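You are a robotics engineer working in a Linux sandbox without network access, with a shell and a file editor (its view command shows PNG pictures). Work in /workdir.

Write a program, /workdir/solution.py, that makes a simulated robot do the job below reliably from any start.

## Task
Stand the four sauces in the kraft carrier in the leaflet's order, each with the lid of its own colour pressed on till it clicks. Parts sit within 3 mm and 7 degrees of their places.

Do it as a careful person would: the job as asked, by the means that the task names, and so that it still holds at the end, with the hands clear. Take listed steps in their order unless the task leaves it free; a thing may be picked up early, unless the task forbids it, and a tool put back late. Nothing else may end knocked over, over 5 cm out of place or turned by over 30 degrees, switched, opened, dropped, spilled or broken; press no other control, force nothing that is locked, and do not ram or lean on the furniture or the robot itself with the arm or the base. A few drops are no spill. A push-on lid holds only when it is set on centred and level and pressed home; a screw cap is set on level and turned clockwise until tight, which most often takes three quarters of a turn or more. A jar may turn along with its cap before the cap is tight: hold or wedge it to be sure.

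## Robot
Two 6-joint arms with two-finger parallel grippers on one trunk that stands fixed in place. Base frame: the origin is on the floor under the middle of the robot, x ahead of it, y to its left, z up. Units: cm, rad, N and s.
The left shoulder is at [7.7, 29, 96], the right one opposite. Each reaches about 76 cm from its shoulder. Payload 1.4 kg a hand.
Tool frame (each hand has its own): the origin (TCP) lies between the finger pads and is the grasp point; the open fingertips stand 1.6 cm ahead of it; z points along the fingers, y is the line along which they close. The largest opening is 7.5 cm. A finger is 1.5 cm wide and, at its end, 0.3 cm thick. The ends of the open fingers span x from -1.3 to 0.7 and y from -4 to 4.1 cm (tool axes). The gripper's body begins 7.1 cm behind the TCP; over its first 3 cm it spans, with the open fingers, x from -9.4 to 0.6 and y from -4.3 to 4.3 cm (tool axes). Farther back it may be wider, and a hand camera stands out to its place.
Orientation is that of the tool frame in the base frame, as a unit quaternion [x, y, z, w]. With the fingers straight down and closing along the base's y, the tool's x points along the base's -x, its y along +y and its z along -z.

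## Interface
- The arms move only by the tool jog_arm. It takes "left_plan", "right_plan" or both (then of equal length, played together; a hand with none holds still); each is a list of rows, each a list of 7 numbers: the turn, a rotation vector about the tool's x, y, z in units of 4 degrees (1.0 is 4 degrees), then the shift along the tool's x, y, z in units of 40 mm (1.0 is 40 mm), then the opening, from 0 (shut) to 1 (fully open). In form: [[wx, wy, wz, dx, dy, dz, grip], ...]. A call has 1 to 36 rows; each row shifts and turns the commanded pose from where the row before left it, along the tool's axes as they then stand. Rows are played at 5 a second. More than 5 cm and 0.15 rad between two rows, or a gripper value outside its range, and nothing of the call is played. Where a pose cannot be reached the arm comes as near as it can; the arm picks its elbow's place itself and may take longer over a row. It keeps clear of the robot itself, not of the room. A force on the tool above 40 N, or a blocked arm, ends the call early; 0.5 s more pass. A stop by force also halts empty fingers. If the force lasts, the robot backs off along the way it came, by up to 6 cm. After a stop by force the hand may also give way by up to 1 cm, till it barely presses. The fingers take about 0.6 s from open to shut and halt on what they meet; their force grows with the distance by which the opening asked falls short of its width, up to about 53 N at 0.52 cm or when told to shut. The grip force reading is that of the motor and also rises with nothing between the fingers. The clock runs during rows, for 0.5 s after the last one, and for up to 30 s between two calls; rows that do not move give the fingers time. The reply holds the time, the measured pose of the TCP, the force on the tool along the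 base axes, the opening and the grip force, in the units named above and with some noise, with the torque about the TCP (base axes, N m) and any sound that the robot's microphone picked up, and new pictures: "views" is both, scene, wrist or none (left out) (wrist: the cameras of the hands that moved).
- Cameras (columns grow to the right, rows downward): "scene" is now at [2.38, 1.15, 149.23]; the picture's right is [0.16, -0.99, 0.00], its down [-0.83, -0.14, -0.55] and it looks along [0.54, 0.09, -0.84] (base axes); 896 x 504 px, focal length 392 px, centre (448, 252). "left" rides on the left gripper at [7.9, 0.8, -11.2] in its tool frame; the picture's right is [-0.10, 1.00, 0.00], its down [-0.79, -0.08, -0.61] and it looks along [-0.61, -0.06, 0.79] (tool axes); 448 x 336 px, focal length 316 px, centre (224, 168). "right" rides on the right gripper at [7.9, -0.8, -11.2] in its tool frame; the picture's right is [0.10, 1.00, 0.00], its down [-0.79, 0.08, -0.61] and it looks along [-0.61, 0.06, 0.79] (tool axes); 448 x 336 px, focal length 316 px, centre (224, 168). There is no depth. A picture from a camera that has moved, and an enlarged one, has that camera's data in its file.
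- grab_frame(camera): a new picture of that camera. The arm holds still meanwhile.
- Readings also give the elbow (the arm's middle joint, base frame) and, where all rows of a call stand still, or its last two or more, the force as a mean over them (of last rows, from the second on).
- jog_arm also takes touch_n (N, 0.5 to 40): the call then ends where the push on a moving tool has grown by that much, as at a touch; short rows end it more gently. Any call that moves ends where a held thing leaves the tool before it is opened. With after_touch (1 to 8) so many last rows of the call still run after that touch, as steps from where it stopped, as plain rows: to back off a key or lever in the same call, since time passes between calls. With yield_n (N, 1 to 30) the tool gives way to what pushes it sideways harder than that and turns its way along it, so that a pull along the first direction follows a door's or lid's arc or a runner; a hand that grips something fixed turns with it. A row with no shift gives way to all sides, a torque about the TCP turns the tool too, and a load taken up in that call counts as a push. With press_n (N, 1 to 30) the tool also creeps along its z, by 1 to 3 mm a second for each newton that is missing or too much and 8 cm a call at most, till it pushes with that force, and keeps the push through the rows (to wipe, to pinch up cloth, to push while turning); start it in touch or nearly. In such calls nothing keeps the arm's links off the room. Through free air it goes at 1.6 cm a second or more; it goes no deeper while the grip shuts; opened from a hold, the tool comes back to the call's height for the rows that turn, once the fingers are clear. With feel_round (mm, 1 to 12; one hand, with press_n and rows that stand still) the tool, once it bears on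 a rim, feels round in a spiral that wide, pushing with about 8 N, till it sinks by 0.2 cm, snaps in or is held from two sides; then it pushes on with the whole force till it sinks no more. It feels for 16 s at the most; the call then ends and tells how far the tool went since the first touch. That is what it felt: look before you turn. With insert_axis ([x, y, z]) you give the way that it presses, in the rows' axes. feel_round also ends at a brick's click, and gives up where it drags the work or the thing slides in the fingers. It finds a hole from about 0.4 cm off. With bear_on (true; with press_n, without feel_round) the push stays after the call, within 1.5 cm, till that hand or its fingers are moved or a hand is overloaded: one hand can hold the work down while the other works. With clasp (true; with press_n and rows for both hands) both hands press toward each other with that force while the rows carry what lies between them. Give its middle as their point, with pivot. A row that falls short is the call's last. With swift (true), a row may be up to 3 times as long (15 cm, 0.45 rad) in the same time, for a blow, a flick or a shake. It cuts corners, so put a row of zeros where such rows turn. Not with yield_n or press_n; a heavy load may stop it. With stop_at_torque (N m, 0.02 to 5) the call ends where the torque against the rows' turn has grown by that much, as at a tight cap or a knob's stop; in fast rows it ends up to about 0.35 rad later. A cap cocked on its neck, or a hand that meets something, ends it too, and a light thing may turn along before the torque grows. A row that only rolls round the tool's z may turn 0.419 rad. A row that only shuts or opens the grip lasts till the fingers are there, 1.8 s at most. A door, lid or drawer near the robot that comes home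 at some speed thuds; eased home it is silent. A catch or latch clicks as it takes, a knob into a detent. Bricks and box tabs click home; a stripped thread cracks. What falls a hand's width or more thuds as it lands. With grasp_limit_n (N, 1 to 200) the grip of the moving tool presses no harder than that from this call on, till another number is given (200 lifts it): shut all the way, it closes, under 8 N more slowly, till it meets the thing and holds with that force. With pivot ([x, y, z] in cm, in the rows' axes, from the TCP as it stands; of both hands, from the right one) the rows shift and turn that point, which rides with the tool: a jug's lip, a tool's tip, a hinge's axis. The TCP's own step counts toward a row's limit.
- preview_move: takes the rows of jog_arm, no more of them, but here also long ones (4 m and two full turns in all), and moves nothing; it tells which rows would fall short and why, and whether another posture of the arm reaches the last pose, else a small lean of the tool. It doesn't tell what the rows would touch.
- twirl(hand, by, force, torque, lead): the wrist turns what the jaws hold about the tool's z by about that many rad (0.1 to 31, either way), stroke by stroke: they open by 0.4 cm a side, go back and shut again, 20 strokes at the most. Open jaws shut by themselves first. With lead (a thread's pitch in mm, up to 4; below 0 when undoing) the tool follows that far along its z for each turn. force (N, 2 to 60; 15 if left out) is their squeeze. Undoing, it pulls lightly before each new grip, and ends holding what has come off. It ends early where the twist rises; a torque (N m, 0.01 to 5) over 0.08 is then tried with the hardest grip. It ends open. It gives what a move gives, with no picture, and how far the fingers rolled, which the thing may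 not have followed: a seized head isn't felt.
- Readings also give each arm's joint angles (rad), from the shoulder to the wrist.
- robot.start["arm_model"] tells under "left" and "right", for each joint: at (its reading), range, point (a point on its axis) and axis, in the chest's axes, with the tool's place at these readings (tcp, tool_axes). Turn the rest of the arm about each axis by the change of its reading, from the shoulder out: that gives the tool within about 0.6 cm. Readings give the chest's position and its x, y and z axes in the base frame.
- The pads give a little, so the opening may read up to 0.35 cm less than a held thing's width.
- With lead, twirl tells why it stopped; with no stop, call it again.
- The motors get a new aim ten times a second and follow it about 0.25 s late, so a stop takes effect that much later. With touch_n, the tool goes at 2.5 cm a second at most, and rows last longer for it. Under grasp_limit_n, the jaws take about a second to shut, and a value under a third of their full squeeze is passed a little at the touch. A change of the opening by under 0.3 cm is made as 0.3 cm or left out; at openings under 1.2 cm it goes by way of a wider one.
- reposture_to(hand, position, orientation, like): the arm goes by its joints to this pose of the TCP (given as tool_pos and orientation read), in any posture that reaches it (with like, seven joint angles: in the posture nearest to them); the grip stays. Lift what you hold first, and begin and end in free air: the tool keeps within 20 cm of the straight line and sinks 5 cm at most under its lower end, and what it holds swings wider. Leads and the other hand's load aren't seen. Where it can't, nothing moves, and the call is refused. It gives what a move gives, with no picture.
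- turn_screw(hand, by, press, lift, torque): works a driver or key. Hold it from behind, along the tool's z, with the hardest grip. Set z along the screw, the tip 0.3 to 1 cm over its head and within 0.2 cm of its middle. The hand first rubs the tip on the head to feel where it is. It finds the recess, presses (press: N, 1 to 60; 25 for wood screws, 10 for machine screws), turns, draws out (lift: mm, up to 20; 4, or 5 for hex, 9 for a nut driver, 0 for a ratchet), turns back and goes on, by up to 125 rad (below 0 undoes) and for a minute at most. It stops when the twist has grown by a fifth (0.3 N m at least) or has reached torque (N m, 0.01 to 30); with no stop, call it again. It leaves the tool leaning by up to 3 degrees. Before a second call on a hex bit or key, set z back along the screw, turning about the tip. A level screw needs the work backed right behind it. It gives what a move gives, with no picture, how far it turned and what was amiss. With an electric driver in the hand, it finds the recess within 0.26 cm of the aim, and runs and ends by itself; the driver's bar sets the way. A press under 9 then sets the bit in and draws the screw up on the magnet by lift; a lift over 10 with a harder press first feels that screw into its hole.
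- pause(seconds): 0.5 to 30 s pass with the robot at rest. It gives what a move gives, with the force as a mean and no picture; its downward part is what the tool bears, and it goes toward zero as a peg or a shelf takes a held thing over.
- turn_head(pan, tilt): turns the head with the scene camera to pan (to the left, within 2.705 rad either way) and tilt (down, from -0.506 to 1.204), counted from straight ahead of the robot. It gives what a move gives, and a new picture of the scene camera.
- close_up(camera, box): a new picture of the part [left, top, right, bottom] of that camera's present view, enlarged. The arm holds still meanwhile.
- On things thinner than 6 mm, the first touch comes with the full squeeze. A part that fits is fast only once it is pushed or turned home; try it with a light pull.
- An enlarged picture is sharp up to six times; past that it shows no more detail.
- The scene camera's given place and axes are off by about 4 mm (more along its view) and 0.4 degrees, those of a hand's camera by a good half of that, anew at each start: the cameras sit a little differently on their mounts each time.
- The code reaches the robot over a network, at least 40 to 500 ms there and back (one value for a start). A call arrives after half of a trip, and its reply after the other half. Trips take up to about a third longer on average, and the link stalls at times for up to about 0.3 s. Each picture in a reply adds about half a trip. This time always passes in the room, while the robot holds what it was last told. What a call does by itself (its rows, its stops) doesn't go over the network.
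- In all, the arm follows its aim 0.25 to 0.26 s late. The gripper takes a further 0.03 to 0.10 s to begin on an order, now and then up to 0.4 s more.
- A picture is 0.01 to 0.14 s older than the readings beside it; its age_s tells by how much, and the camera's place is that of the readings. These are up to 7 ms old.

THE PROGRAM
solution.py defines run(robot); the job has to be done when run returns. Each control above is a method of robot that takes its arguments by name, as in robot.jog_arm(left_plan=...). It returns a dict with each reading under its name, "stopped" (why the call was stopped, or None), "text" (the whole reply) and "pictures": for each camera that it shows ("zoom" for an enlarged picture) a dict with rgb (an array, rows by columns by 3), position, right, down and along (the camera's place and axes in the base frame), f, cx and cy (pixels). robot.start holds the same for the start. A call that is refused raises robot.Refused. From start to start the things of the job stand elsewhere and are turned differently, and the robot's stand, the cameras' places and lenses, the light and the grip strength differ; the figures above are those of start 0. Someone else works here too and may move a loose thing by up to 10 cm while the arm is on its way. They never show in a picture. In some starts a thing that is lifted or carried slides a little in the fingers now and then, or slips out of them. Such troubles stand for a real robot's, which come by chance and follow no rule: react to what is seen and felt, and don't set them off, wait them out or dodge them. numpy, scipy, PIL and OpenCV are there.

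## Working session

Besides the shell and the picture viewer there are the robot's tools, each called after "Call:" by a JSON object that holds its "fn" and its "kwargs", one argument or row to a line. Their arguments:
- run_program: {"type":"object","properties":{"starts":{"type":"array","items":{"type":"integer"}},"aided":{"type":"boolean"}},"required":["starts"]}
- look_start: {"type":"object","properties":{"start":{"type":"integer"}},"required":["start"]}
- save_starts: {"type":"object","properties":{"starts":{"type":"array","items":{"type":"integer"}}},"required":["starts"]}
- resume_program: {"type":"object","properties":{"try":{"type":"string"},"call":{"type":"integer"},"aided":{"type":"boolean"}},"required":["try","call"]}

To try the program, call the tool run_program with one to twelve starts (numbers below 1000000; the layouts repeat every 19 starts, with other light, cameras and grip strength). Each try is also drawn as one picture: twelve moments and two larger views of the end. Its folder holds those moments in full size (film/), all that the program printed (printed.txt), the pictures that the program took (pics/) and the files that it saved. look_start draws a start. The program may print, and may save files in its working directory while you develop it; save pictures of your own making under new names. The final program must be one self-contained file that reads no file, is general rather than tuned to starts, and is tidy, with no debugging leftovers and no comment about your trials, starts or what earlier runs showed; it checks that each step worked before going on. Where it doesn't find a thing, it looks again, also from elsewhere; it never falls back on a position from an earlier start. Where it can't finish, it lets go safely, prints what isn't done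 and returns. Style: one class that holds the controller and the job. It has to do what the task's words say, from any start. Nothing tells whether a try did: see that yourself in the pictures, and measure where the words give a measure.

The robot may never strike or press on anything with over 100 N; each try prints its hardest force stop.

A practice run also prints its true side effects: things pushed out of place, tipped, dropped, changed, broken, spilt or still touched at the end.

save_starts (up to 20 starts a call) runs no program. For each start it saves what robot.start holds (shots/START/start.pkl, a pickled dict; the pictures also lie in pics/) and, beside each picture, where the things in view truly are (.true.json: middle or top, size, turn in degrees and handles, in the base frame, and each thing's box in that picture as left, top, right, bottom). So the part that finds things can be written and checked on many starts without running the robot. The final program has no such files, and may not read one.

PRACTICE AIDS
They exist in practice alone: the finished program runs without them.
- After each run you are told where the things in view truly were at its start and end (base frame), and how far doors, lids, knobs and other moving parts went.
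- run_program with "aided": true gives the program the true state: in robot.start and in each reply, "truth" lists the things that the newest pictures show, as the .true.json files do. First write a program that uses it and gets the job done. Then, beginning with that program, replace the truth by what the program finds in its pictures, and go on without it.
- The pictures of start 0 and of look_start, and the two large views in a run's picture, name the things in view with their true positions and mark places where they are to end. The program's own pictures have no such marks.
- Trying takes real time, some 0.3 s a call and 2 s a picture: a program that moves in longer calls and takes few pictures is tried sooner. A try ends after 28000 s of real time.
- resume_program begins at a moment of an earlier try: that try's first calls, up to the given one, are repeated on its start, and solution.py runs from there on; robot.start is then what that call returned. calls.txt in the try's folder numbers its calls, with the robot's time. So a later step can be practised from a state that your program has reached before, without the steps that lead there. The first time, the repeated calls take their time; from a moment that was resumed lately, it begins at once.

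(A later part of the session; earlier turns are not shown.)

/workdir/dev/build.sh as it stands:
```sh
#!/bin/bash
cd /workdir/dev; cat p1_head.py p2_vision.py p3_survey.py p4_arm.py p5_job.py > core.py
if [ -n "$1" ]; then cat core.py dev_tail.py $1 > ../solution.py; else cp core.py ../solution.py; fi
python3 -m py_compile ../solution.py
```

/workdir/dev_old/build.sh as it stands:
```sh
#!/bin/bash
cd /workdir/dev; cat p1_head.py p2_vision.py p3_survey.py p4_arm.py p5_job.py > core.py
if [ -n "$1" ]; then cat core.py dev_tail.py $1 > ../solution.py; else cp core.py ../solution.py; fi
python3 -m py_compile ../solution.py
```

```bash
cd /workdir/dev; sed -n 1,350p p5_job.py
```

```text
# ---------------------------------------------------------------- the job

HANDS = ("left", "right")
SIDE = {"left": 1, "right": -1}
GRIP_FORCE = {"cup": 10, "lid": 28, "carrier": 10}
HARDEST_PRESS = 33
CLEAR_HEIGHT = TABLE + 9
NEAREST, EASY_REACH, FARTHEST = 28.5, 55.5, 64.0
HEAD_POSES = ((0.0, 0.95), (0.3, 0.95), (-0.3, 0.95), (0.0, 0.75), (0.5, 1.1), (-0.5, 1.1))
MOST_STEPS = 40


class SauceJob:
    """The controller of both arms and the job that they do."""

    def __init__(self, robot):
        self.robot, self.state = robot, robot.start
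        self.model = {hand: make_chain(robot.start, hand) for hand in HANDS}
        self.chain = dict(self.model)
        self.hand_camera = {hand: make_view(robot.start["pictures"][hand]) for hand in HANDS}
        self.mount = {hand: relative(self.reading(hand), Pose(view.origin, view.axes))
                      for hand, view in self.hand_camera.items()}
        self.links = {hand: self.motors(hand) for hand in HANDS}
        self.command = dict(self.links)
        self.lead = {hand: np.array([-FRICTION, FRICTION]) for hand in HANDS}
        self.opening = {hand: FULL_OPENING for hand in HANDS}
        self.held = {hand: None for hand in HANDS}
        self.stopped, self.clicks, self.troubles = set(), 0, 0
        self.head, self.close_ups = None, []
        self.order, self.carrier, self.trays, self.table_edge = None, None, [], None
        self.loose, self.askew, self.contents, self.cups, self.clicked = {}, [], {}, {}, set()

    # ------------------------------------------------------------ readings

    def call(self, control, **arguments):
        reply = getattr(self.robot, control)(**arguments)
        self.clicks += any(word in str(reply.get("heard")) for word in ("snap", "click"))
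        if "left_tool_pos" in reply:
            self.state = reply
            for hand in HANDS:
                motors = self.motors(hand)
                self.links[hand] = np.clip(self.links[hand], motors - BACKLASH, motors + BACKLASH)
        return reply

    def reading(self, hand):
        return Pose(np.array(self.state[hand + "_tool_pos"]),
                    Rotation.from_quat(self.state[hand + "_orientation"]).as_matrix())

    def motors(self, hand):
        angles = np.array(self.state[hand + "_joint angles"])[JOINTS]
        tool, jacobian = forward(self.model[hand], angles)
        return angles + np.linalg.pinv(jacobian[:3]) @ (self.reading(hand).p - tool.p)

    def tool(self, hand):
        """The tool's true pose, as far as the pictures have shown it."""
        return forward(self.chain[hand], self.links[hand])[0]

    def width(self, hand):
        return self.state[hand + "_grip_width"]

    # ------------------------------------------------------------ moving

    def play(self, hand, commands, rests=1, **options):
        """Send joint commands as rows of the tool's motion."""
        grip, rows = self.opening[hand] / FULL_OPENING, []
        aims = [forward(self.model[hand], angles)[0] for angles in (self.command[hand], *commands)]
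        for aim, goal in zip(aims, aims[1:]):
            spin, shift = turn_vector(aim.R.T @ goal.R), goal.p - aim.p
            count = int(max(np.linalg.norm(spin) / 0.14, np.linalg.norm(shift) / 4.8)) + 1
            for k in range(count):
                axes = aim.R @ turn(spin * k / count)
                rows.append([*(spin / count / (4 * DEG)), *(shift @ axes / count / 4), grip])
        rows = np.array(rows + [[0] * 6 + [grip]] * rests).tolist()
        for k in range(0, len(rows), 36):
            reply = self.call("jog_arm", **{hand + "_plan": rows[k:k + 36]}, **options)
            if reply["stopped"] or "out of reach" in reply["text"]:
                self.command[hand] = self.motors(hand)
                self.stopped.add(hand)
                raise RuntimeError(reply["stopped"] or "the arm fell short")
        if commands:
            self.command[hand] = commands[-1]

    def drive(self, hand, path, learn=True):
        """Lead the joints along a path of angles.

        A joint only moves once its command is ahead of it by its friction and backlash, so each
        command leads by that much. The leads are learnt from where the joints come to rest.
        """
        low, high = self.lead[hand] + [-BACKLASH, BACKLASH]
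        links, start = self.links[hand], self.links[hand]
        lead, commands = np.clip(self.command[hand] - links, low, high), []
        for angles in path:
            step = angles - links
            lead = np.clip(lead + step * (high - low) / 0.003, low, high)
            if not commands:
                commands.append(links + lead)
            links = links + step
            commands.append(links + lead)
        self.play(hand, commands, rests=2)
        if learn:
            lag = commands[-1] - self.motors(hand)
            for row, limit in enumerate((low, high)):
                driven = (lead == limit) & (np.abs(links - start) > 0.002)
                self.lead[hand][row] += 0.35 * driven * (lag - self.lead[hand][row])
            self.lead[hand] = np.clip(self.lead[hand], np.outer([-2.2, 0.2], FRICTION),
                                      np.outer([-0.2, 2.2], FRICTION))

    def move(self, hand, *goals, speed=14.0, learn=True):
        """Move the tool through poses along straight lines."""
        pose, angles, path = self.tool(hand), self.links[hand], []
        for goal in goals:
            spin, shift = turn_vector(goal.R @ pose.R.T), goal.p - pose.p
            seconds = max(np.linalg.norm(shift) / speed, np.linalg.norm(spin) / 0.45)
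            for part in (1 - np.cos(np.linspace(0, np.pi, int(5 * seconds) + 3)[1:])) / 2:
                between = Pose(pose.p + part * shift, turn(part * spin) @ pose.R)
                angles = inverse(self.chain[hand], between, angles)
                path.append(angles)
            pose = goal
        self.drive(hand, path, learn)

    def nudge(self, hand, point, goal, tolerance):
        """Bring a point of the tool over a goal with the wrist, whose joints move most finely."""
        for _ in range(7):
            tool, jacobian = forward(self.chain[hand], self.links[hand])
            miss = (goal - placed(tool, point))[:2]
            if np.linalg.norm(miss) < tolerance:
                break
            levers = jacobian[:3, 3:5] + np.cross(jacobian[3:, 3:5].T, tool.R @ point).T
            change = np.zeros(6)
            change[3:5] = np.clip(np.linalg.solve(levers[:2], miss), -0.04, 0.04)
            self.drive(hand, [self.links[hand] + change * part for part in (0.5, 1)])

    def press(self, hand):
        """Push straight down, ever harder, till it clicks. Tells whether it did."""
        start, clicks = self.command[hand], self.clicks
        give = give_of(self.chain[hand], self.links[hand])
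        for force in np.arange(3, HARDEST_PRESS + 1, 3):
            self.play(hand, [start + give * (force - 1.5), start + give * force])
            if self.clicks > clicks:
                break
        self.play(hand, [start + give * force * part for part in (0.75, 0.5, 0.25, 0)])
        return self.clicks > clicks

    def grip(self, hand, opening, force=None):
        self.opening[hand] = min(opening, FULL_OPENING)
        self.play(hand, [], rests=4, **({"grasp_limit_n": force} if force else {}))

    def rise(self, hand, height=CLEAR_HEIGHT, speed=8.0):
        tool = self.tool(hand)
        if tool.p[2] < height - 0.5:
            self.move(hand, lifted(tool, height - tool.p[2]), speed=speed, learn=False)

    def renew_command(self, hand):
        """After a stop the commanded pose is not known exactly: command the pose that is read."""
        here, angles = self.reading(hand), self.motors(hand)
        self.call("reposture_to", hand=hand, position=here.p.tolist(),
                  orientation=Rotation.from_matrix(here.R).as_quat().tolist(),
                  like=list(self.state[hand + "_joint angles"]))
        self.command[hand] = angles
        self.stopped.discard(hand)

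    def park(self, hand):
        """Take a hand out of the head camera's way."""
        aside = Pose(np.array([24.0, 43 * SIDE[hand], TABLE + 23]), tool_axes(0, 0))
        self.chain[hand] = self.model[hand]
        if np.linalg.norm(self.tool(hand).p - aside.p) > 3:
            self.move(hand, aside, speed=18)

    # ------------------------------------------------------------ looking with the head

    def head_view(self, middle, half):
        """An enlarged view of the head camera on a box of space."""
        corners = middle + np.array(list(itertools.product((-1, 1), repeat=3))) * half
        pixels = project(self.head, corners)
        size = self.head.rgb.shape[1::-1]
        box = np.clip([pixels.min(axis=0), pixels.max(axis=0)], 0, size).astype(int)
        reply = self.call("close_up", camera="scene", box=box.ravel().tolist())
        return make_view(reply["pictures"]["zoom"])._replace(origin=self.head.origin)

    def view_round(self, spot):
        """An enlarged view with a margin round a spot on the table."""
        for view in self.close_ups:
            if in_sight(view, spot + 4.5 * compass(8)).all():
                return view
        self.close_ups.append(self.head_view(spot, [14, 14, 1]))
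        return self.close_ups[-1]

    def survey(self):
        """Find the carrier, what it holds and what lies about; after trouble, from elsewhere."""
        pan, tilt = HEAD_POSES[self.troubles]
        self.head = make_view(self.call("turn_head", pan=pan, tilt=tilt)["pictures"]["scene"])
        self.close_ups = []
        if self.order is None:
            self.order = read_order(self.head_view([81, 5, TABLE + 13], [9, 27, 13]))
        if self.order is None:
            raise RuntimeError("the leaflet cannot be read")
        self.find_carrier()
        self.loose, self.askew = {}, []
        for colour in sorted(set(COLOURS) - self.clicked):
            spots = [spot for spot in spot_colour(self.head, colour) if spot[0] > 18
                     and min(self.distance(hand, spot) for hand in HANDS) < FARTHEST + 2]
            self.find_loose(colour, spots)
            if self.troubles:
                self.find_askew(colour, spots)
        if self.table_edge is None:
            self.find_trays()

    def find_carrier(self):
        ahead = yaw_of(self.carrier.R[:, 0]) if self.cups else -np.pi / 2
        for rough in ([self.carrier] if self.cups else []) + spot_carrier(self.head)[:4]:
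            rough = upright(rough.p, ahead + wrapped(yaw_of(rough.R[:, 0]) - ahead, np.pi))
            view = self.head_view(rough.p, np.abs(rough.R[:, :2]) @ (CARRIER_HALF + 2) + 2 * UP)
            fit = locate(view, carrier_outline(self.contents), rough, 1.0, (2, 1.5, 0.1 * DEG, 0.2),
                         np.array([-3, 0, 3]) * DEG)
            if fit.share > 0.45:
                break
        else:
            raise RuntimeError("the carrier is not to be seen")
        # The carrier stands on the table; that tells how far the camera is off along its view.
        ray = fit.pose.p - view.origin
        error = ray * (rough.p[2] - fit.pose.p[2]) / ray[2]
        self.head, view = (seen._replace(origin=seen.origin + error) for seen in (self.head, view))
        self.carrier = upright(fit.pose.p + error, yaw_of(fit.pose.R[:, 0]))
        found = {k: seated_thing(view, self.carrier, k) for k in range(4)}
        self.contents = {k: thing for k, thing in found.items() if thing}
        self.cups = {k: colour if kind == "cup" else self.cups.get(k, colour)
                     for k, (kind, colour, _) in self.contents.items()}

    def missing(self, colour):
        """The kinds of thing of a colour that have not been found."""
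        found = [*self.loose, *(there[:2] for there in self.contents.values()),
                 *(("cup", sauce) for sauce in self.cups.values())]
        return [kind for kind in RADIUS if (kind, colour) not in found]

    def find_loose(self, colour, spots):
        """Find the cup and the lid of a colour where they stand on the table or a tray."""
        seats = [(there.kind, self.seat(there.kind, k)) for k, there in self.contents.items()]
        bodies = [body_points(*seat) for seat in seats] + [placed(self.carrier, CARRIER_BOX)]
        spots = [spot for spot in spots
                 if all(np.linalg.norm((spot - seat.p)[:2]) > 3 for _, seat in seats)]
        for spot in spots[:6]:
            if self.missing(colour):
                kind, pose = loose_thing(hidden(self.view_round(spot), bodies, 0.05), colour, spot)
                if kind in self.missing(colour):
                    self.loose[kind, colour] = pose

    def find_askew(self, colour, spots):
        """Look for a missing thing that has fallen on a rim or on other things."""
        for kind, spot in itertools.product(self.missing(colour), spots[:3]):
            fit = askew_thing(self.view_round(spot), kind, colour, spot)
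            if fit.share > 0.52 and fit.seen > 0.9 and kind in self.missing(colour):
                self.loose[kind, colour] = fit.pose
                self.askew.append((kind, colour))

    def find_trays(self):
        for kind in RADIUS:
            places = [pose.p for (sort, _), pose in self.loose.items() if sort == kind]
            if len(places) > 1:
                self.trays.append(spot_tray(self.head, places))
        self.table_edge = spot_table_edge(self.head, placed(self.carrier, CARRIER_RIM)[:, 0].min())

    # ------------------------------------------------------------ looking with a hand

    def hand_view(self, hand, zoom_on=None, zoom=1.5):
        """A view of a hand's camera from where it truly is, with the hand masked out."""
        tool = self.tool(hand)
        camera = composed(tool, self.mount[hand])
        if zoom_on is None:
            picture = self.call("grab_frame", camera=hand)["pictures"][hand]
        else:
            whole = self.hand_camera[hand]._replace(origin=camera.p, axes=camera.R)
            size = np.array(whole.rgb.shape[1::-1])
            corner = np.clip(project(whole, zoom_on) - size / zoom / 2, 0, size - size / zoom)
            box = np.r_[corner, corner + size / zoom].astype(int).tolist()
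            picture = self.call("close_up", camera=hand, box=box)["pictures"]["zoom"]
        view = make_view(picture)._replace(origin=camera.p, axes=camera.R)
        inner = np.array([0, self.width(hand) / 2, 0])
        finger = np.vstack([FINGER + inner, FINGER * [1, 0, 1] + inner])
        parts = [placed(tool, part) for part in (finger, finger * [1, -1, 1], PALM)]
        return hidden(view, parts, 0.15)

    def take_bearings(self, hand, seen, known, first):
        """Correct the tool's pose so that a thing it sees lies where it is known to."""
        if lean_of(seen.R @ known.R.T) > (9 if first else 4) * DEG:
            raise RuntimeError("a thing leans otherwise than it did")
        chain, tool = self.chain[hand], self.tool(hand)
        error = relative(tool, composed(known, relative(seen, tool)))
        self.chain[hand] = chain._replace(tool=composed(chain.tool, error))

    def sight_thing(self, hand, thing, known, first):
        """Take bearings on a cup or lid, at first from farther off and with a wider search."""
        kind, colour = thing
        view = self.hand_view(hand, None if first else known.p)
        span, doubt = (2.5, (3, 2, 4 * DEG, 0.001)) if first else (0.6, (1, 1, 1 * DEG, 0.001))
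        fit = locate(view, round_outline(kind, colour), known, span, doubt)
        if (fit.share < 0.35 or first and colour_of(view, kind, fit.pose) != colour
                or np.linalg.norm((fit.pose.p - known.p)[:2]) > 2.5 + 0.5 * self.troubles):
            raise RuntimeError(f"the {colour} {kind} is not where it was")
        self.take_bearings(hand, fit.pose, known, first)

    def sight_held(self, hand, view):
        """Find how the thing sits in the fingers, and tell how clearly it shows.

        It counts as having slid only if another pose fits clearly better than the last one; the
        more that pose is tipped, the better it has to fit.
        """
        load, tool = self.held[hand], self.tool(hand)
        outline = round_outline("squeezed cup" if load.kind == "cup" else "lid", load.colour)
        whole, last = view._replace(free=np.ones_like(view.free)), composed(tool, load.grasp)
        fits = [refine(whole, outline, last, last, (0.1, 0.1, 1.5 * DEG, 0.001), (0.15, 0.1))]
        merits = [fits[0].share + 0.13]
        for angle in (0, -12, 12, -24, 24) if fits[0].share < 0.7 else ():
            tipped = Pose(last.p, turn(angle * DEG * tool.R[:, 1]) @ last.R)
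            fits.append(locate(whole, outline, tipped, 0.8, (0.5, 0.5, 3 * DEG, 0.001)))
            merits.append(fits[-1].share - 0.8 * lean_of(fits[-1].pose.R @ last.R.T))
        fit = fits[np.argmax(merits)]
        if fit.share > 0.3:
            self.held[hand] = load._replace(grasp=relative(tool, fit.pose))
        return fit.share

    def sight_carrier(self, hand, view, first):
        """Take bearings on the carrier; it must fit better than it does one pocket along."""
        outline, wide = carrier_outline(self.contents), (2, 2, 4 * DEG, 5 * DEG)
        fit = refine(view, outline, self.carrier, self.carrier, (0.2, 0.2, 0.7 * DEG, 1.5 * DEG))
        if first or fit.share < 0.6:
            far = locate(view, outline, self.carrier, 2.5, wide, np.array([-4, 0, 4]) * DEG)
            along = [composed(far.pose, upright([step, 0, 0])) for step in 2 * POCKETS[1:3]]
            rivals = [refine(view, outline, pose, pose, wide) for pose in along]
            colours = [(colour_of(view, there.kind, seat_of(far.pose, there.kind, k)), there.colour)
                       for k, there in self.contents.items()]
            if (max(map(support, rivals)) > support(far) + 0.015
                    or any(seen not in (None, known) for seen, known in colours)):
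                raise RuntimeError("the carrier has been moved")
            if first or far.share > fit.share + 0.15:
                fit = far
        if fit.share < 0.45:
            raise RuntimeError("the carrier is not where it was")
        self.take_bearings(hand, fit.pose, self.carrier, first)

    # ------------------------------------------------------------ planning

    def seat(self, kind, pocket):
        """Where a cup sits in a pocket, or a lid on that cup."""
        there = self.contents.get(pocket)
        return seat_of(self.carrier, kind, pocket, there.shift if there else (0, 0))

    def place_of(self, thing):
        for pocket, there in self.contents.items():
```

```bash
cd /workdir/dev; sed -n 351,700p p5_job.py; cat dev_tail.py e6.py
```

```text
            if there[:2] == thing:
                return self.seat(there.kind, pocket)
        if thing not in self.loose:
            raise RuntimeError("the {1} {0} is not to be seen".format(*thing))
        return self.loose[thing]

    def note_taken(self, thing):
        self.loose.pop(thing, None)
        for pocket, there in list(self.contents.items()):
            if there[:2] == thing and there.kind == "lid":
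                self.contents[pocket] = Seated("cup", self.cups[pocket], there.shift)
            elif there[:2] == thing:
                del self.contents[pocket], self.cups[pocket]

    def distance(self, hand, point):
        return np.linalg.norm((point - self.model[hand].points[0])[:2])

    def room(self, points, but=None):
        """How far points keep from the cups and lids that reach up to them."""
        things = [(kind, pose) for (kind, _), pose in self.loose.items()]
        things += [(there.kind, self.seat(there.kind, k)) for k, there in self.contents.items()]
        gaps = [9.0]
        for kind, pose in things:
            if but is None or np.linalg.norm((pose.p - but.p)[:2]) > 2:
                low = points[points[:, 2] < pose.p[2] + BODY_RINGS[kind][-1][1] + 0.3]
                gaps += list(np.linalg.norm((low - pose.p)[:, :2], axis=1) - RADIUS[kind])
        return min(gaps)

    def finger_room(self, kind, pose, R):
        """The room that fingers have beside a thing, when they are opened just enough for it."""
        tips = placed(grasp_pose(kind, pose, R), finger_tips(2 * RADIUS[kind] + 1.0))
        low = tips[tips[:, 2] < self.carrier.p[2]]
        return min([self.room(tips, pose), *outside_box(self.carrier, CARRIER_HALF, low)])

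    def best_axes(self, hand, kind, pose, lean, push=0):
        """The merit of the best tool axes that reach a thing's place, and those axes; or None.

        After repeated trouble the hand comes from one side or the other, which also avoids glare.
        """
        if self.distance(hand, pose.p) > FARTHEST:
            return None
        arm, ways = self.model[hand], []
        swerve = self.troubles // 2 * (-1) ** self.troubles * 35 * DEG
        for offset in np.arange(-90, 91, 15) * DEG:
            R = tool_axes(yaw_of(pose.p - arm.points[0]) + offset, lean)
            room = self.finger_room(kind, pose, R)
            if room > 0.1:
                askance = abs(R[:, 1] @ pose.R[:, 2])
                ways.append((min(room, 1.3) - 0.3 * abs(offset - swerve) - 5 * askance, R))
        for merit, R in sorted(ways, key=lambda way: -way[0]):
            goal = grasp_pose(kind, pose, R)
            if reaches(arm, [goal], push) and reaches(arm, [lifted(goal, 7)]):
                return merit, R
        return None

    def plan_carry(self, kind, source, target, push=0):
        """A hand and its axes at both ends, or None; after repeated trouble, the next best.

        The axes lean alike at both ends, so that the thing stays level.
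        """
        plans = []
        for lean, hand in itertools.product(LEANS, HANDS):
            taking = self.best_axes(hand, kind, source, lean)
            setting = taking and self.best_axes(hand, kind, target, lean, push)
            if setting:
                merit = taking[0] + setting[0] - 2.5 * lean - 0.01 * self.distance(hand, source.p)
                plans.append((merit, (hand, taking[1], setting[1])))
        plans.sort(key=lambda plan: -plan[0])
        return plans[self.troubles // 4 % len(plans)][1] if plans else None

    def free_places(self, kind):
        """Places where a thing can stand clear of all else, the nearest to both arms first."""
        spots = [np.array([x, y, TABLE]) for x in np.arange(self.table_edge + 6, 52, 2.0)
                 for y in np.arange(-40, 41, 2.0)]
        spots.sort(key=lambda spot: max(self.distance(hand, spot) for hand in HANDS))
        places = []
        for spot in spots:
            rims = np.array([outside_box(tray, TRAY_HALF, spot) for tray in self.trays] + [9])
            if (self.room(spot[None]) > 5 and np.abs(rims).min() > 4
                    and outside_box(self.carrier, CARRIER_HALF, spot) > 7):
                places.append(upright(spot + (FOOT[kind] + TRAY_FLOOR * (rims.min() < 0)) * UP))
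        return places

    def stretch(self, carrier):
        """How far the arms have to reach for the carrier's pockets; too near counts as too far."""
        pockets = placed(carrier, np.outer(POCKETS[[0, -1]], [1, 0, 0]))
        return max(EASY_REACH + NEAREST - pockets[:, 0].min(),
                   *(self.distance(hand, pocket) for pocket in pockets for hand in HANDS))

    def room_for_carrier(self, carrier):
        rim = placed(carrier, CARRIER_RIM)
        return min(self.room(rim - CARRIER_HEIGHT * UP), rim[:, 0].min() - self.table_edge,
                   *(outside_box(tray, TRAY_HALF, rim).min() for tray in self.trays))

    def slid(self, slide):
        """The carrier's pose after a slide, given as (along x, along y, turn)."""
        return Pose(self.carrier.p + np.r_[slide[:2], 0], turn(slide[2] * UP) @ self.carrier.R)

    def cost_of(self, slide):
        """A slide should be short, and leave the row in easy reach and running to the right."""
        goal = self.slid(slide)
        rightward = -goal.R[1, 0] if self.cups else abs(goal.R[1, 0])
        return (max(self.stretch(goal), EASY_REACH - 3) + 3 * max(0.4 - rightward, 0)
                + 0.08 * np.hypot(*slide[:2]) + abs(slide[2]))

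    def plan_hold(self, path):
        """A hand and a hold to lead the carrier along a path, or None; after trouble, others."""
        ways = []
        for (hold, width), hand in itertools.product(carrier_holds(self.contents), HANDS):
            poses = [composed(pose, hold) for pose in path[::3]]
            poses += [lifted(pose, 7) for pose in poses[::-2]]
            if (len(ways) <= self.troubles and reaches(self.model[hand], poses)
                    and self.room(placed(poses[0], finger_tips(carrier_opening(width)))) > 0.3):
                ways.append((hand, hold, width))
        return ways[-1] if ways else None

    def plan_slide(self):
        """A hand, a hold and a path that bring the carrier within easier reach, or None."""
        slides = np.array(list(itertools.product(np.arange(-21, 10, 1.5), np.arange(-12, 13, 1.5),
                                                 np.arange(-90, 91, 15) * DEG)))
        room = min(self.room_for_carrier(self.carrier), 1.5) - 0.1
        for slide in sorted(slides, key=self.cost_of):
            if self.cost_of(slide) > self.stretch(self.carrier) - 1:
                break
            path = [self.slid(slide * part) for part in np.linspace(0, 1, 7)]
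            if all(self.room_for_carrier(pose) > room for pose in path[::-1]):
                way = self.plan_hold(path)
                if way:
                    return *way, path
        return None

    # ------------------------------------------------------------ handling

    def lower_round(self, hand, goal, look, tolerance, sink=0.0):
        """Lower the open fingers round a thing, taking bearings by a look at each stage.

        A further try aims off by a part of what the last one missed by.
        """
        tips, aim = 1.2 * UP, goal
        self.move(hand, lifted(goal, 6.5))
        look(first=True)
        for _ in range(3):
            self.move(hand, lifted(aim, 2.6), speed=6)
            look(first=False)
            self.nudge(hand, tips, placed(aim, tips), tolerance)
            self.move(hand, lifted(aim, -sink), speed=3.5, learn=False)
            look(first=False)
            miss = placed(self.tool(hand), tips) - placed(goal, tips)
            if np.linalg.norm(miss[:2]) < 0.4 and miss[2] < 0.4 + 2 * sink:
                return
            aim = Pose(goal.p - np.clip(miss * [0.6, 0.6, 0], -0.25, 0.25), goal.R)
        raise RuntimeError("the fingers do not get round the thing")

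    def slide_carrier(self, hand, hold, width, path):
        self.opening[hand] = carrier_opening(width)
        self.lower_round(hand, composed(self.carrier, hold),
                         lambda first: self.sight_carrier(hand, self.hand_view(hand), first), 0.1)
        hold = relative(self.carrier, self.tool(hand))
        self.grip(hand, 0, GRIP_FORCE["carrier"])
        if abs(self.width(hand) - width) > 0.6:
            raise RuntimeError("the fingers missed the carrier")
        self.move(hand, *(composed(pose, hold) for pose in path[2::2]), speed=6, learn=False)
        self.carrier = path[-1]
        self.let_go(hand)

    def pick(self, hand, thing, R):
        """Take a thing; for a lid the fingertips go down till they touch what it lies on."""
        (kind, colour), pose = thing, self.place_of(thing)
        spare = np.clip(self.finger_room(kind, pose, R) - 0.5, 0, 0.8)
        self.opening[hand] = 2 * RADIUS[kind] + 1.0 + spare
        self.lower_round(hand, grasp_pose(kind, pose, R),
                         lambda first: self.sight_thing(hand, thing, pose, first),
                         0.1 + spare / 8, sink=0.2 if kind == "lid" else 0.0)
        grasp = relative(self.tool(hand), upright(pose.p))
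        self.grip(hand, 0, GRIP_FORCE[kind])
        if abs(self.width(hand) - 2 * RADIUS[kind]) > 0.6:
            raise RuntimeError(f"the fingers missed the {colour} {kind}")
        centred = Pose(grasp.p * [1, 0, 1], grasp.R)
        self.held[hand] = Load(kind, colour, centred, pose, self.chain[hand])
        self.note_taken(thing)
        if self.sight_held(hand, self.hand_view(hand, pose.p)) > 0.7:
            self.centre_camera(hand)

    def centre_camera(self, hand):
        """The fingers centre what they hold; that tells how far the camera sits to one side."""
        load = self.held[hand]
        middle = upright(load.grasp.p * [0, 1, 0])
        self.mount[hand] = relative(middle, self.mount[hand])
        self.held[hand] = load._replace(grasp=relative(middle, load.grasp))

    def over(self, hand, place, R, rise):
        """The tool's pose, close to the axes R, that holds its thing level over a place."""
        grasp = self.held[hand].grasp
        R = turn(np.cross(R @ grasp.R[:, 2], UP)) @ R
        return Pose(place.p + rise * UP - R @ grasp.p, R)

    def held_off(self, hand, place):
        """The pose of the thing in a hand, seen from a place."""
        return relative(upright(place.p), composed(self.tool(hand), self.held[hand].grasp))

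    def line_up(self, hand, seat, first=False):
        """See the held thing and the carrier in one picture."""
        view = self.hand_view(hand, None if first else seat.p, 1.3)
        if self.sight_held(hand, view) <= 0.3:
            raise RuntimeError("the {1} {0} is not as it was taken".format(*self.held[hand]))
        body = body_points(self.held[hand].kind, composed(self.tool(hand), self.held[hand].grasp))
        self.sight_carrier(hand, hidden(view, [body], 0.1), first)

    def let_go(self, hand):
        self.grip(hand, self.width(hand) + 1.3)
        self.held[hand] = None
        self.rise(hand, speed=5)

    def carry(self, hand, place, R, least_rise):
        """Carry the held thing to above a place, just high enough to clear all else."""
        load = self.held[hand]
        height = TABLE + FOOT[load.kind] + 5.5
        self.rise(hand, height - (self.tool(hand).R @ load.grasp.p)[2])
        self.move(hand, self.over(hand, place, R, max(height - place.p[2], least_rise)))

    def put_down(self, hand, back=True):
        """Set the held thing down where it was taken from, or else on a free place."""
        load = self.held[hand]
        self.chain[hand] = load.bearings
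        lean = np.arccos(-load.grasp.R[2, 2])
        back &= outside_box(self.carrier, CARRIER_HALF, load.source.p) > 0
        for place in [load.source] * int(back) + self.free_places(load.kind):
            way = self.best_axes(hand, load.kind, place, lean)
            if way:
                self.carry(hand, place, way[1], 0)
                self.move(hand, self.over(hand, place, way[1], -0.4), speed=3, learn=False)
                return self.let_go(hand)
        raise RuntimeError("there is no free place")

    def set_cup(self, hand, seat, R):
        self.move(hand, self.over(hand, seat, R, 2.5), speed=6)
        self.line_up(hand, seat)
        self.nudge(hand, self.held[hand].grasp.p, seat.p, 0.1)
        self.move(hand, self.over(hand, seat, R, -0.2), speed=2.5, learn=False)
        self.line_up(hand, seat)
        off = self.held_off(hand, seat)
        return np.linalg.norm(off.p[:2]) < 0.35 and off.p[2] < 0.4 and lean_of(off.R) < 8 * DEG

    def set_lid(self, hand, seat, R):
        self.move(hand, self.over(hand, seat, R, 1.6), speed=5)
        self.line_up(hand, seat)
        self.nudge(hand, self.held[hand].grasp.p, seat.p, 0.05)
        clicks = self.clicks
        self.move(hand, self.over(hand, seat, R, 0.2), speed=2, learn=False)
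        self.line_up(hand, seat)
        off = self.held_off(hand, seat)
        centred = np.linalg.norm(off.p[:2]) < 0.4 and lean_of(off.R) < 6 * DEG
        return self.clicks > clicks or centred and self.press(hand)

    def fetch(self, kind, pocket):
        """Bring a pocket its cup, or that cup its lid; or else shift what stands in the way."""
        thing, seat = (kind, self.order[pocket]), self.seat(kind, pocket)
        source, there = self.place_of(thing), self.contents.get(pocket)
        if there and there[:2] not in (thing, ("cup", thing[1])):
            return self.shift_aside([there[:2]])
        plan = self.plan_carry(kind, source, seat, HARDEST_PRESS if kind == "lid" else 0)
        if plan is None:
            return self.shift_aside([thing] + [other for other, pose in self.loose.items()
                                               if np.linalg.norm(pose.p - source.p) < 8])
        hand, R_source, R_seat = plan
        self.pick(hand, thing, R_source)
        self.carry(hand, seat, R_seat, 4.0 if kind == "cup" else 5.5)
        return self.set_home(hand, pocket, seat, R_seat)

    def shift_aside(self, things):
        """Move the first of some things that a hand can take to a free place."""
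        for thing in things:
            plan = self.plan_carry(thing[0], self.place_of(thing), self.place_of(thing))
            if plan:
                self.pick(plan[0], thing, plan[1])
                return self.put_down(plan[0], back=False)
        raise RuntimeError("no hand can take the {1} {0}".format(*things[0]))

    def set_home(self, hand, pocket, seat, R):
        kind, colour = self.held[hand][:2]
        self.line_up(hand, seat, first=True)
        for _ in range(3):
            if (self.set_cup if kind == "cup" else self.set_lid)(hand, seat, R):
                self.contents[pocket], self.cups[pocket] = Seated(kind, colour, (0, 0)), colour
                self.clicked |= {colour} if kind == "lid" else set()
                return self.let_go(hand)
            self.move(hand, self.over(hand, seat, R, 3.5), speed=4)
            self.line_up(hand, seat)
        raise RuntimeError(f"the {colour} {kind} does not go home")

    # ------------------------------------------------------------ the job as a whole

    def steps_left(self):
        """The leaflet's steps that are still to do: all the cups, then all the lids."""
        wanted = list(enumerate(self.order or [""] * 4))
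        closed = {k: there.colour for k, there in self.contents.items()
                  if there.kind == "lid" and there.colour in self.clicked}
        return ([("cup", k) for k, colour in wanted if self.cups.get(k) != colour]
                + [("lid", k) for k, colour in wanted if closed.get(k) != colour])

    def clear_hands(self):
        """Put down what is held and take both hands out of the way."""
        for hand in HANDS:
            if self.held[hand] and self.width(hand) < 2 * RADIUS[self.held[hand].kind] - 1:
                self.held[hand] = None
            if not self.held[hand] and self.opening[hand] == 0:
                self.let_go(hand)
            self.rise(hand)
            if hand in self.stopped:
                self.renew_command(hand)
            if self.held[hand]:
                self.put_down(hand)
            self.park(hand)

    def take_step(self):
        """Clear away what has fallen, or bring the carrier within reach, or do the next step."""
        if self.askew:
            return self.shift_aside(self.askew)
        slide = self.stretch(self.carrier) > EASY_REACH and self.plan_slide()
        return self.slide_carrier(*slide) if slide else self.fetch(*self.steps_left()[0])

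    def work(self):
        """Look before each step, so that the last one is checked and moved things are found."""
        for count in itertools.count():
            try:
                self.clear_hands()
                if self.troubles >= len(HEAD_POSES) or count > MOST_STEPS:
                    break
                self.survey()
                if not self.steps_left():
                    break
                self.take_step()
                self.troubles = 0
            except (RuntimeError, ValueError, self.robot.Refused) as trouble:
                print("Trouble:", trouble)
                self.troubles += 1
                if self.troubles > len(HEAD_POSES) + 2:
                    break
        left = [f"the {kind} in pocket {pocket + 1}" for kind, pocket in self.steps_left()]
        print("Not done: " + ", ".join(left) if left else "All four sauces stand closed in order.")


def run(robot):
    SauceJob(robot).work()


# ---------------------------------------------------------------- dev harness
import pickle, traceback, sys, time
np.set_printoptions(precision=2, suppress=True, linewidth=170)
STD = {'stopped', 'text', 'truth', 'pictures', 'time', 'chest position', 'chest axes', 'head pan, tilt', 'taken'}
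VERBOSE = False
CASES = []; JOB = None
_round, _carrier, _locate, _seated = round_outline, carrier_outline, locate, seated_thing
def round_outline(kind, colour, offset=(0, 0, 0), count=72):
    o = _round(kind, colour, offset, count); o.spec = ('round', kind, colour); return o
def carrier_outline(contents):
    o = _carrier(contents); o.spec = ('carrier', {k: tuple(t) for k, t in contents.items()}); return o
def overlay(view, outline, fit, text):
    im = np.clip(view.rgb * 190, 0, 255).astype(np.uint8)
    im[cv2.morphologyEx(view.free, cv2.MORPH_GRADIENT, np.ones((2, 2))) > 0] = (60, 60, 255)
    P = traced(view, outline, fit.pose)[0]
    for u in project(view, P[in_sight(view, P)]): cv2.circle(im, tuple(np.round(u).astype(int).tolist()), 1, (0, 255, 255), -1)
    cv2.putText(im, text, (4, 16), 0, 0.55, (255, 0, 255), 2)
    return im
def locate(view, outline, expected, span, doubt, yaws=(0,)):
    fit = _locate(view, outline, expected, span, doubt, yaws)
    who = sys._getframe(1).f_code.co_name
    k = len(CASES)
    CASES.append(dict(who=who, pic=JOB.pic, origin=view.origin, axes=view.axes, free=np.packbits(view.free), spec=outline.spec,
                      expected=tuple(expected), span=span, doubt=doubt, yaws=yaws, fit=(tuple(fit.pose), fit.share, fit.seen), T=dict(JOB.T)))
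    if who in ('<genexpr>', 'sight_held'): who = CASES[-1]['who'] = 'slid'
    if who not in ('loose_thing', 'slid'):
        print(f' [{k}] {who} c{JOB.n} share {fit.share:.2f} seen {fit.seen:.2f} dp', fit.pose.p - expected.p, 'dw', turn_vector(fit.pose.R @ expected.R.T) / DEG)
    return fit
_refine = refine
def refine(view, outline, pose, expected, doubt, reaches=(0.4, 0.25, 0.15, 0.1)):
    fit = _refine(view, outline, pose, expected, doubt, reaches)
    who = sys._getframe(1).f_code.co_name
    if who in ('sight_held', 'sight_carrier'):
        k = len(CASES)
        CASES.append(dict(who=who, pic=JOB.pic, origin=view.origin, axes=view.axes, free=np.packbits(view.free), spec=outline.spec,
                          expected=tuple(expected), span=0, doubt=doubt, yaws=(0,), fit=(tuple(fit.pose), fit.share, fit.seen), T=dict(JOB.T)))
        print(f' [{k}] ~{who} c{JOB.n} share {fit.share:.2f} seen {fit.seen:.2f} dp', fit.pose.p - expected.p, 'dw', turn_vector(fit.pose.R @ expected.R.T) / DEG)
    return fit
SHORT = lambda n: n.split()[0] + ('_lid' if 'sauce lid' in n else '_cup' if 'portion' in n else '')
class Dev(SauceJob):
    def __init__(self, robot):
        global JOB
        JOB = self; self.log = []; self.T = {t['name']: t for t in robot.start.get('truth') or []}; self.n = 0; self.pic = None; self.pics = []
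        super().__init__(robot)
    def call(self, control, **a):
        r = super().call(control, **a); self.n += 1
        for t in r.get('truth') or []: self.T[t['name']] = t
        ex = {k: v for k, v in r.items() if k not in STD and not k.startswith(('left_', 'right_')) and 'joints allow' not in k and 'times; it' not in k and 'stops so far' not in k}
        if ex or r.get('stopped'): print('  !!', self.n, control, r.get('stopped'), ex)
        for p in r.get('pictures', {}).values():
            self.pic = len(self.pics); self.pics.append({**p, 'rgb': cv2.imencode('.png', p['rgb'])[1], 'call': self.n, 'control': control, 'args': a, 'T': dict(self.T)})
        self.log.append((control, a, {k: v for k, v in r.items() if k not in ('pictures', 'truth')}))
        return r
    def drive(self, hand, path, learn=True):
        super().drive(hand, path, learn)
        if VERBOSE: print(f'   drive {self.n}', 'dq', np.round(1000 * (self.links[hand] - path[-1])).astype(int), 'dp', self.tool(hand).p - forward(self.chain[hand], path[-1])[0].p)
    def nudge(self, hand, point, goal, tol):
        n = self.n; m0 = placed(self.tool(hand), point) - goal
        super().nudge(hand, point, goal, tol)
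        print('   nudge', self.n - n, m0, '->', placed(self.tool(hand), point) - goal)
    def line_up(self, hand, seat, first=False):
        v = super().line_up(hand, seat, first); o = self.held_off(hand, seat)
        print('   off', o.p, 'lean %.1f' % (lean_of(o.R) / DEG), 'F', self.state[hand + '_ft_force']); return v
    def sight_held(self, hand, view):
        a = self.held[hand].grasp; v = super().sight_held(hand, view); b = self.held[hand].grasp
        if sys._getframe(1).f_code.co_name != 'pick' and np.linalg.norm(a.p - b.p) > 0.15: print('   SLID', b.p - a.p, turn_vector(b.R @ a.R.T) / DEG)
        return v
    def centre_camera(self, hand):
        print('   centre', hand, self.held[hand].grasp.p); super().centre_camera(hand)
    def press(self, hand):
        n = len(self.log); ok = super().press(hand)
        print('   press', ok, [tuple(round(f) for f in r[hand + '_ft_force']) for _, _, r in self.log[n:]]); return ok
    def grip(self, hand, opening, force=None):
        super().grip(hand, opening, force); print('   grip', hand, opening, force, '->', self.width(hand), self.state[hand + '_gripper_force'])
    def plan_carry(self, kind, source, target, push=0):
        r = super().plan_carry(kind, source, target, push)
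        if r is None: print('PLAN none', source.p, target.p); return None
        h, a, b = r
        off = [round(wrapped(yaw_of(-R[:, 0]) - yaw_of(p.p - self.chain[h].points[0])) / DEG) for R, p in ((a, source), (b, target))]
        print('PLAN', kind, h, 'lean %.0f' % (np.arccos(-a[2, 2]) / DEG), off, source.p, target.p); return h, a, b
    def plan_slide(self):
        t = time.time(); r = super().plan_slide()
        print('SLIDE %.1fs' % (time.time() - t), self.stretch(self.carrier), r and (r[0], r[1].p, r[2], r[3][-1].p, round(yaw_of(r[3][-1].R[:, 0]) / DEG), self.stretch(r[3][-1])))
        return r
    def survey(self):
        try: super().survey()
        finally:
            if self.carrier: print('SURVEY c%d t=%.0f' % (self.n, self.state['time']), self.carrier.p, round(yaw_of(self.carrier.R[:, 0]) / DEG), ' '.join(f'{k}:{t.colour[0]}{t.kind[0]}({t.shift[0]:.2f},{t.shift[1]:.2f})' for k, t in self.contents.items()), sorted(c[0] + k[0] for k, c in self.loose), *[('ASKEW', t, self.loose[t].p, round(lean_of(self.loose[t].R) / DEG)) for t in self.askew])
            self.true()
    def true(self):
        c = self.T.get('kraft cup carrier')
        if not c: return
        C = upright(c['centre'], c['yaw'] * DEG); out = []
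        for n, t in self.T.items():
            if 'sauce' in n:
                q = (np.array(t['centre']) - C.p) @ C.R
                if abs(q[1]) < 4 and abs(q[0]) < 13: out.append(f"{SHORT(n)} {q[0] - POCKETS[np.abs(POCKETS - q[0]).argmin()]:.2f},{q[1]:.2f},z{t['centre'][2]} t{t['tilt']}")
                elif t['tilt'] > 3: out.append(f"{SHORT(n)} TILT {t['tilt']} {t['centre']}")
        print('   TRUE carrier', c['centre'], c['yaw'], c['tilt'], ' | '.join(out))
    def save(self): pickle.dump(dict(log=self.log, pics=self.pics, cases=CASES), open('log.pkl', 'wb'))
VERBOSE = True
def run(robot):
    j = Dev(robot)
    try: j.work()
    except Exception: traceback.print_exc(file=sys.stdout)
    print('LEFT', j.steps_left())
    j.save()
    print((' ' * 99 + '\n') * 40)
```

```bash
cd /workdir/dev; ./build.sh e6.py; tail -5 ../solution.py
```

```text
    try: j.work()
    except Exception: traceback.print_exc(file=sys.stdout)
    print('LEFT', j.steps_left())
    j.save()
    print((' ' * 99 + '\n') * 40)
```

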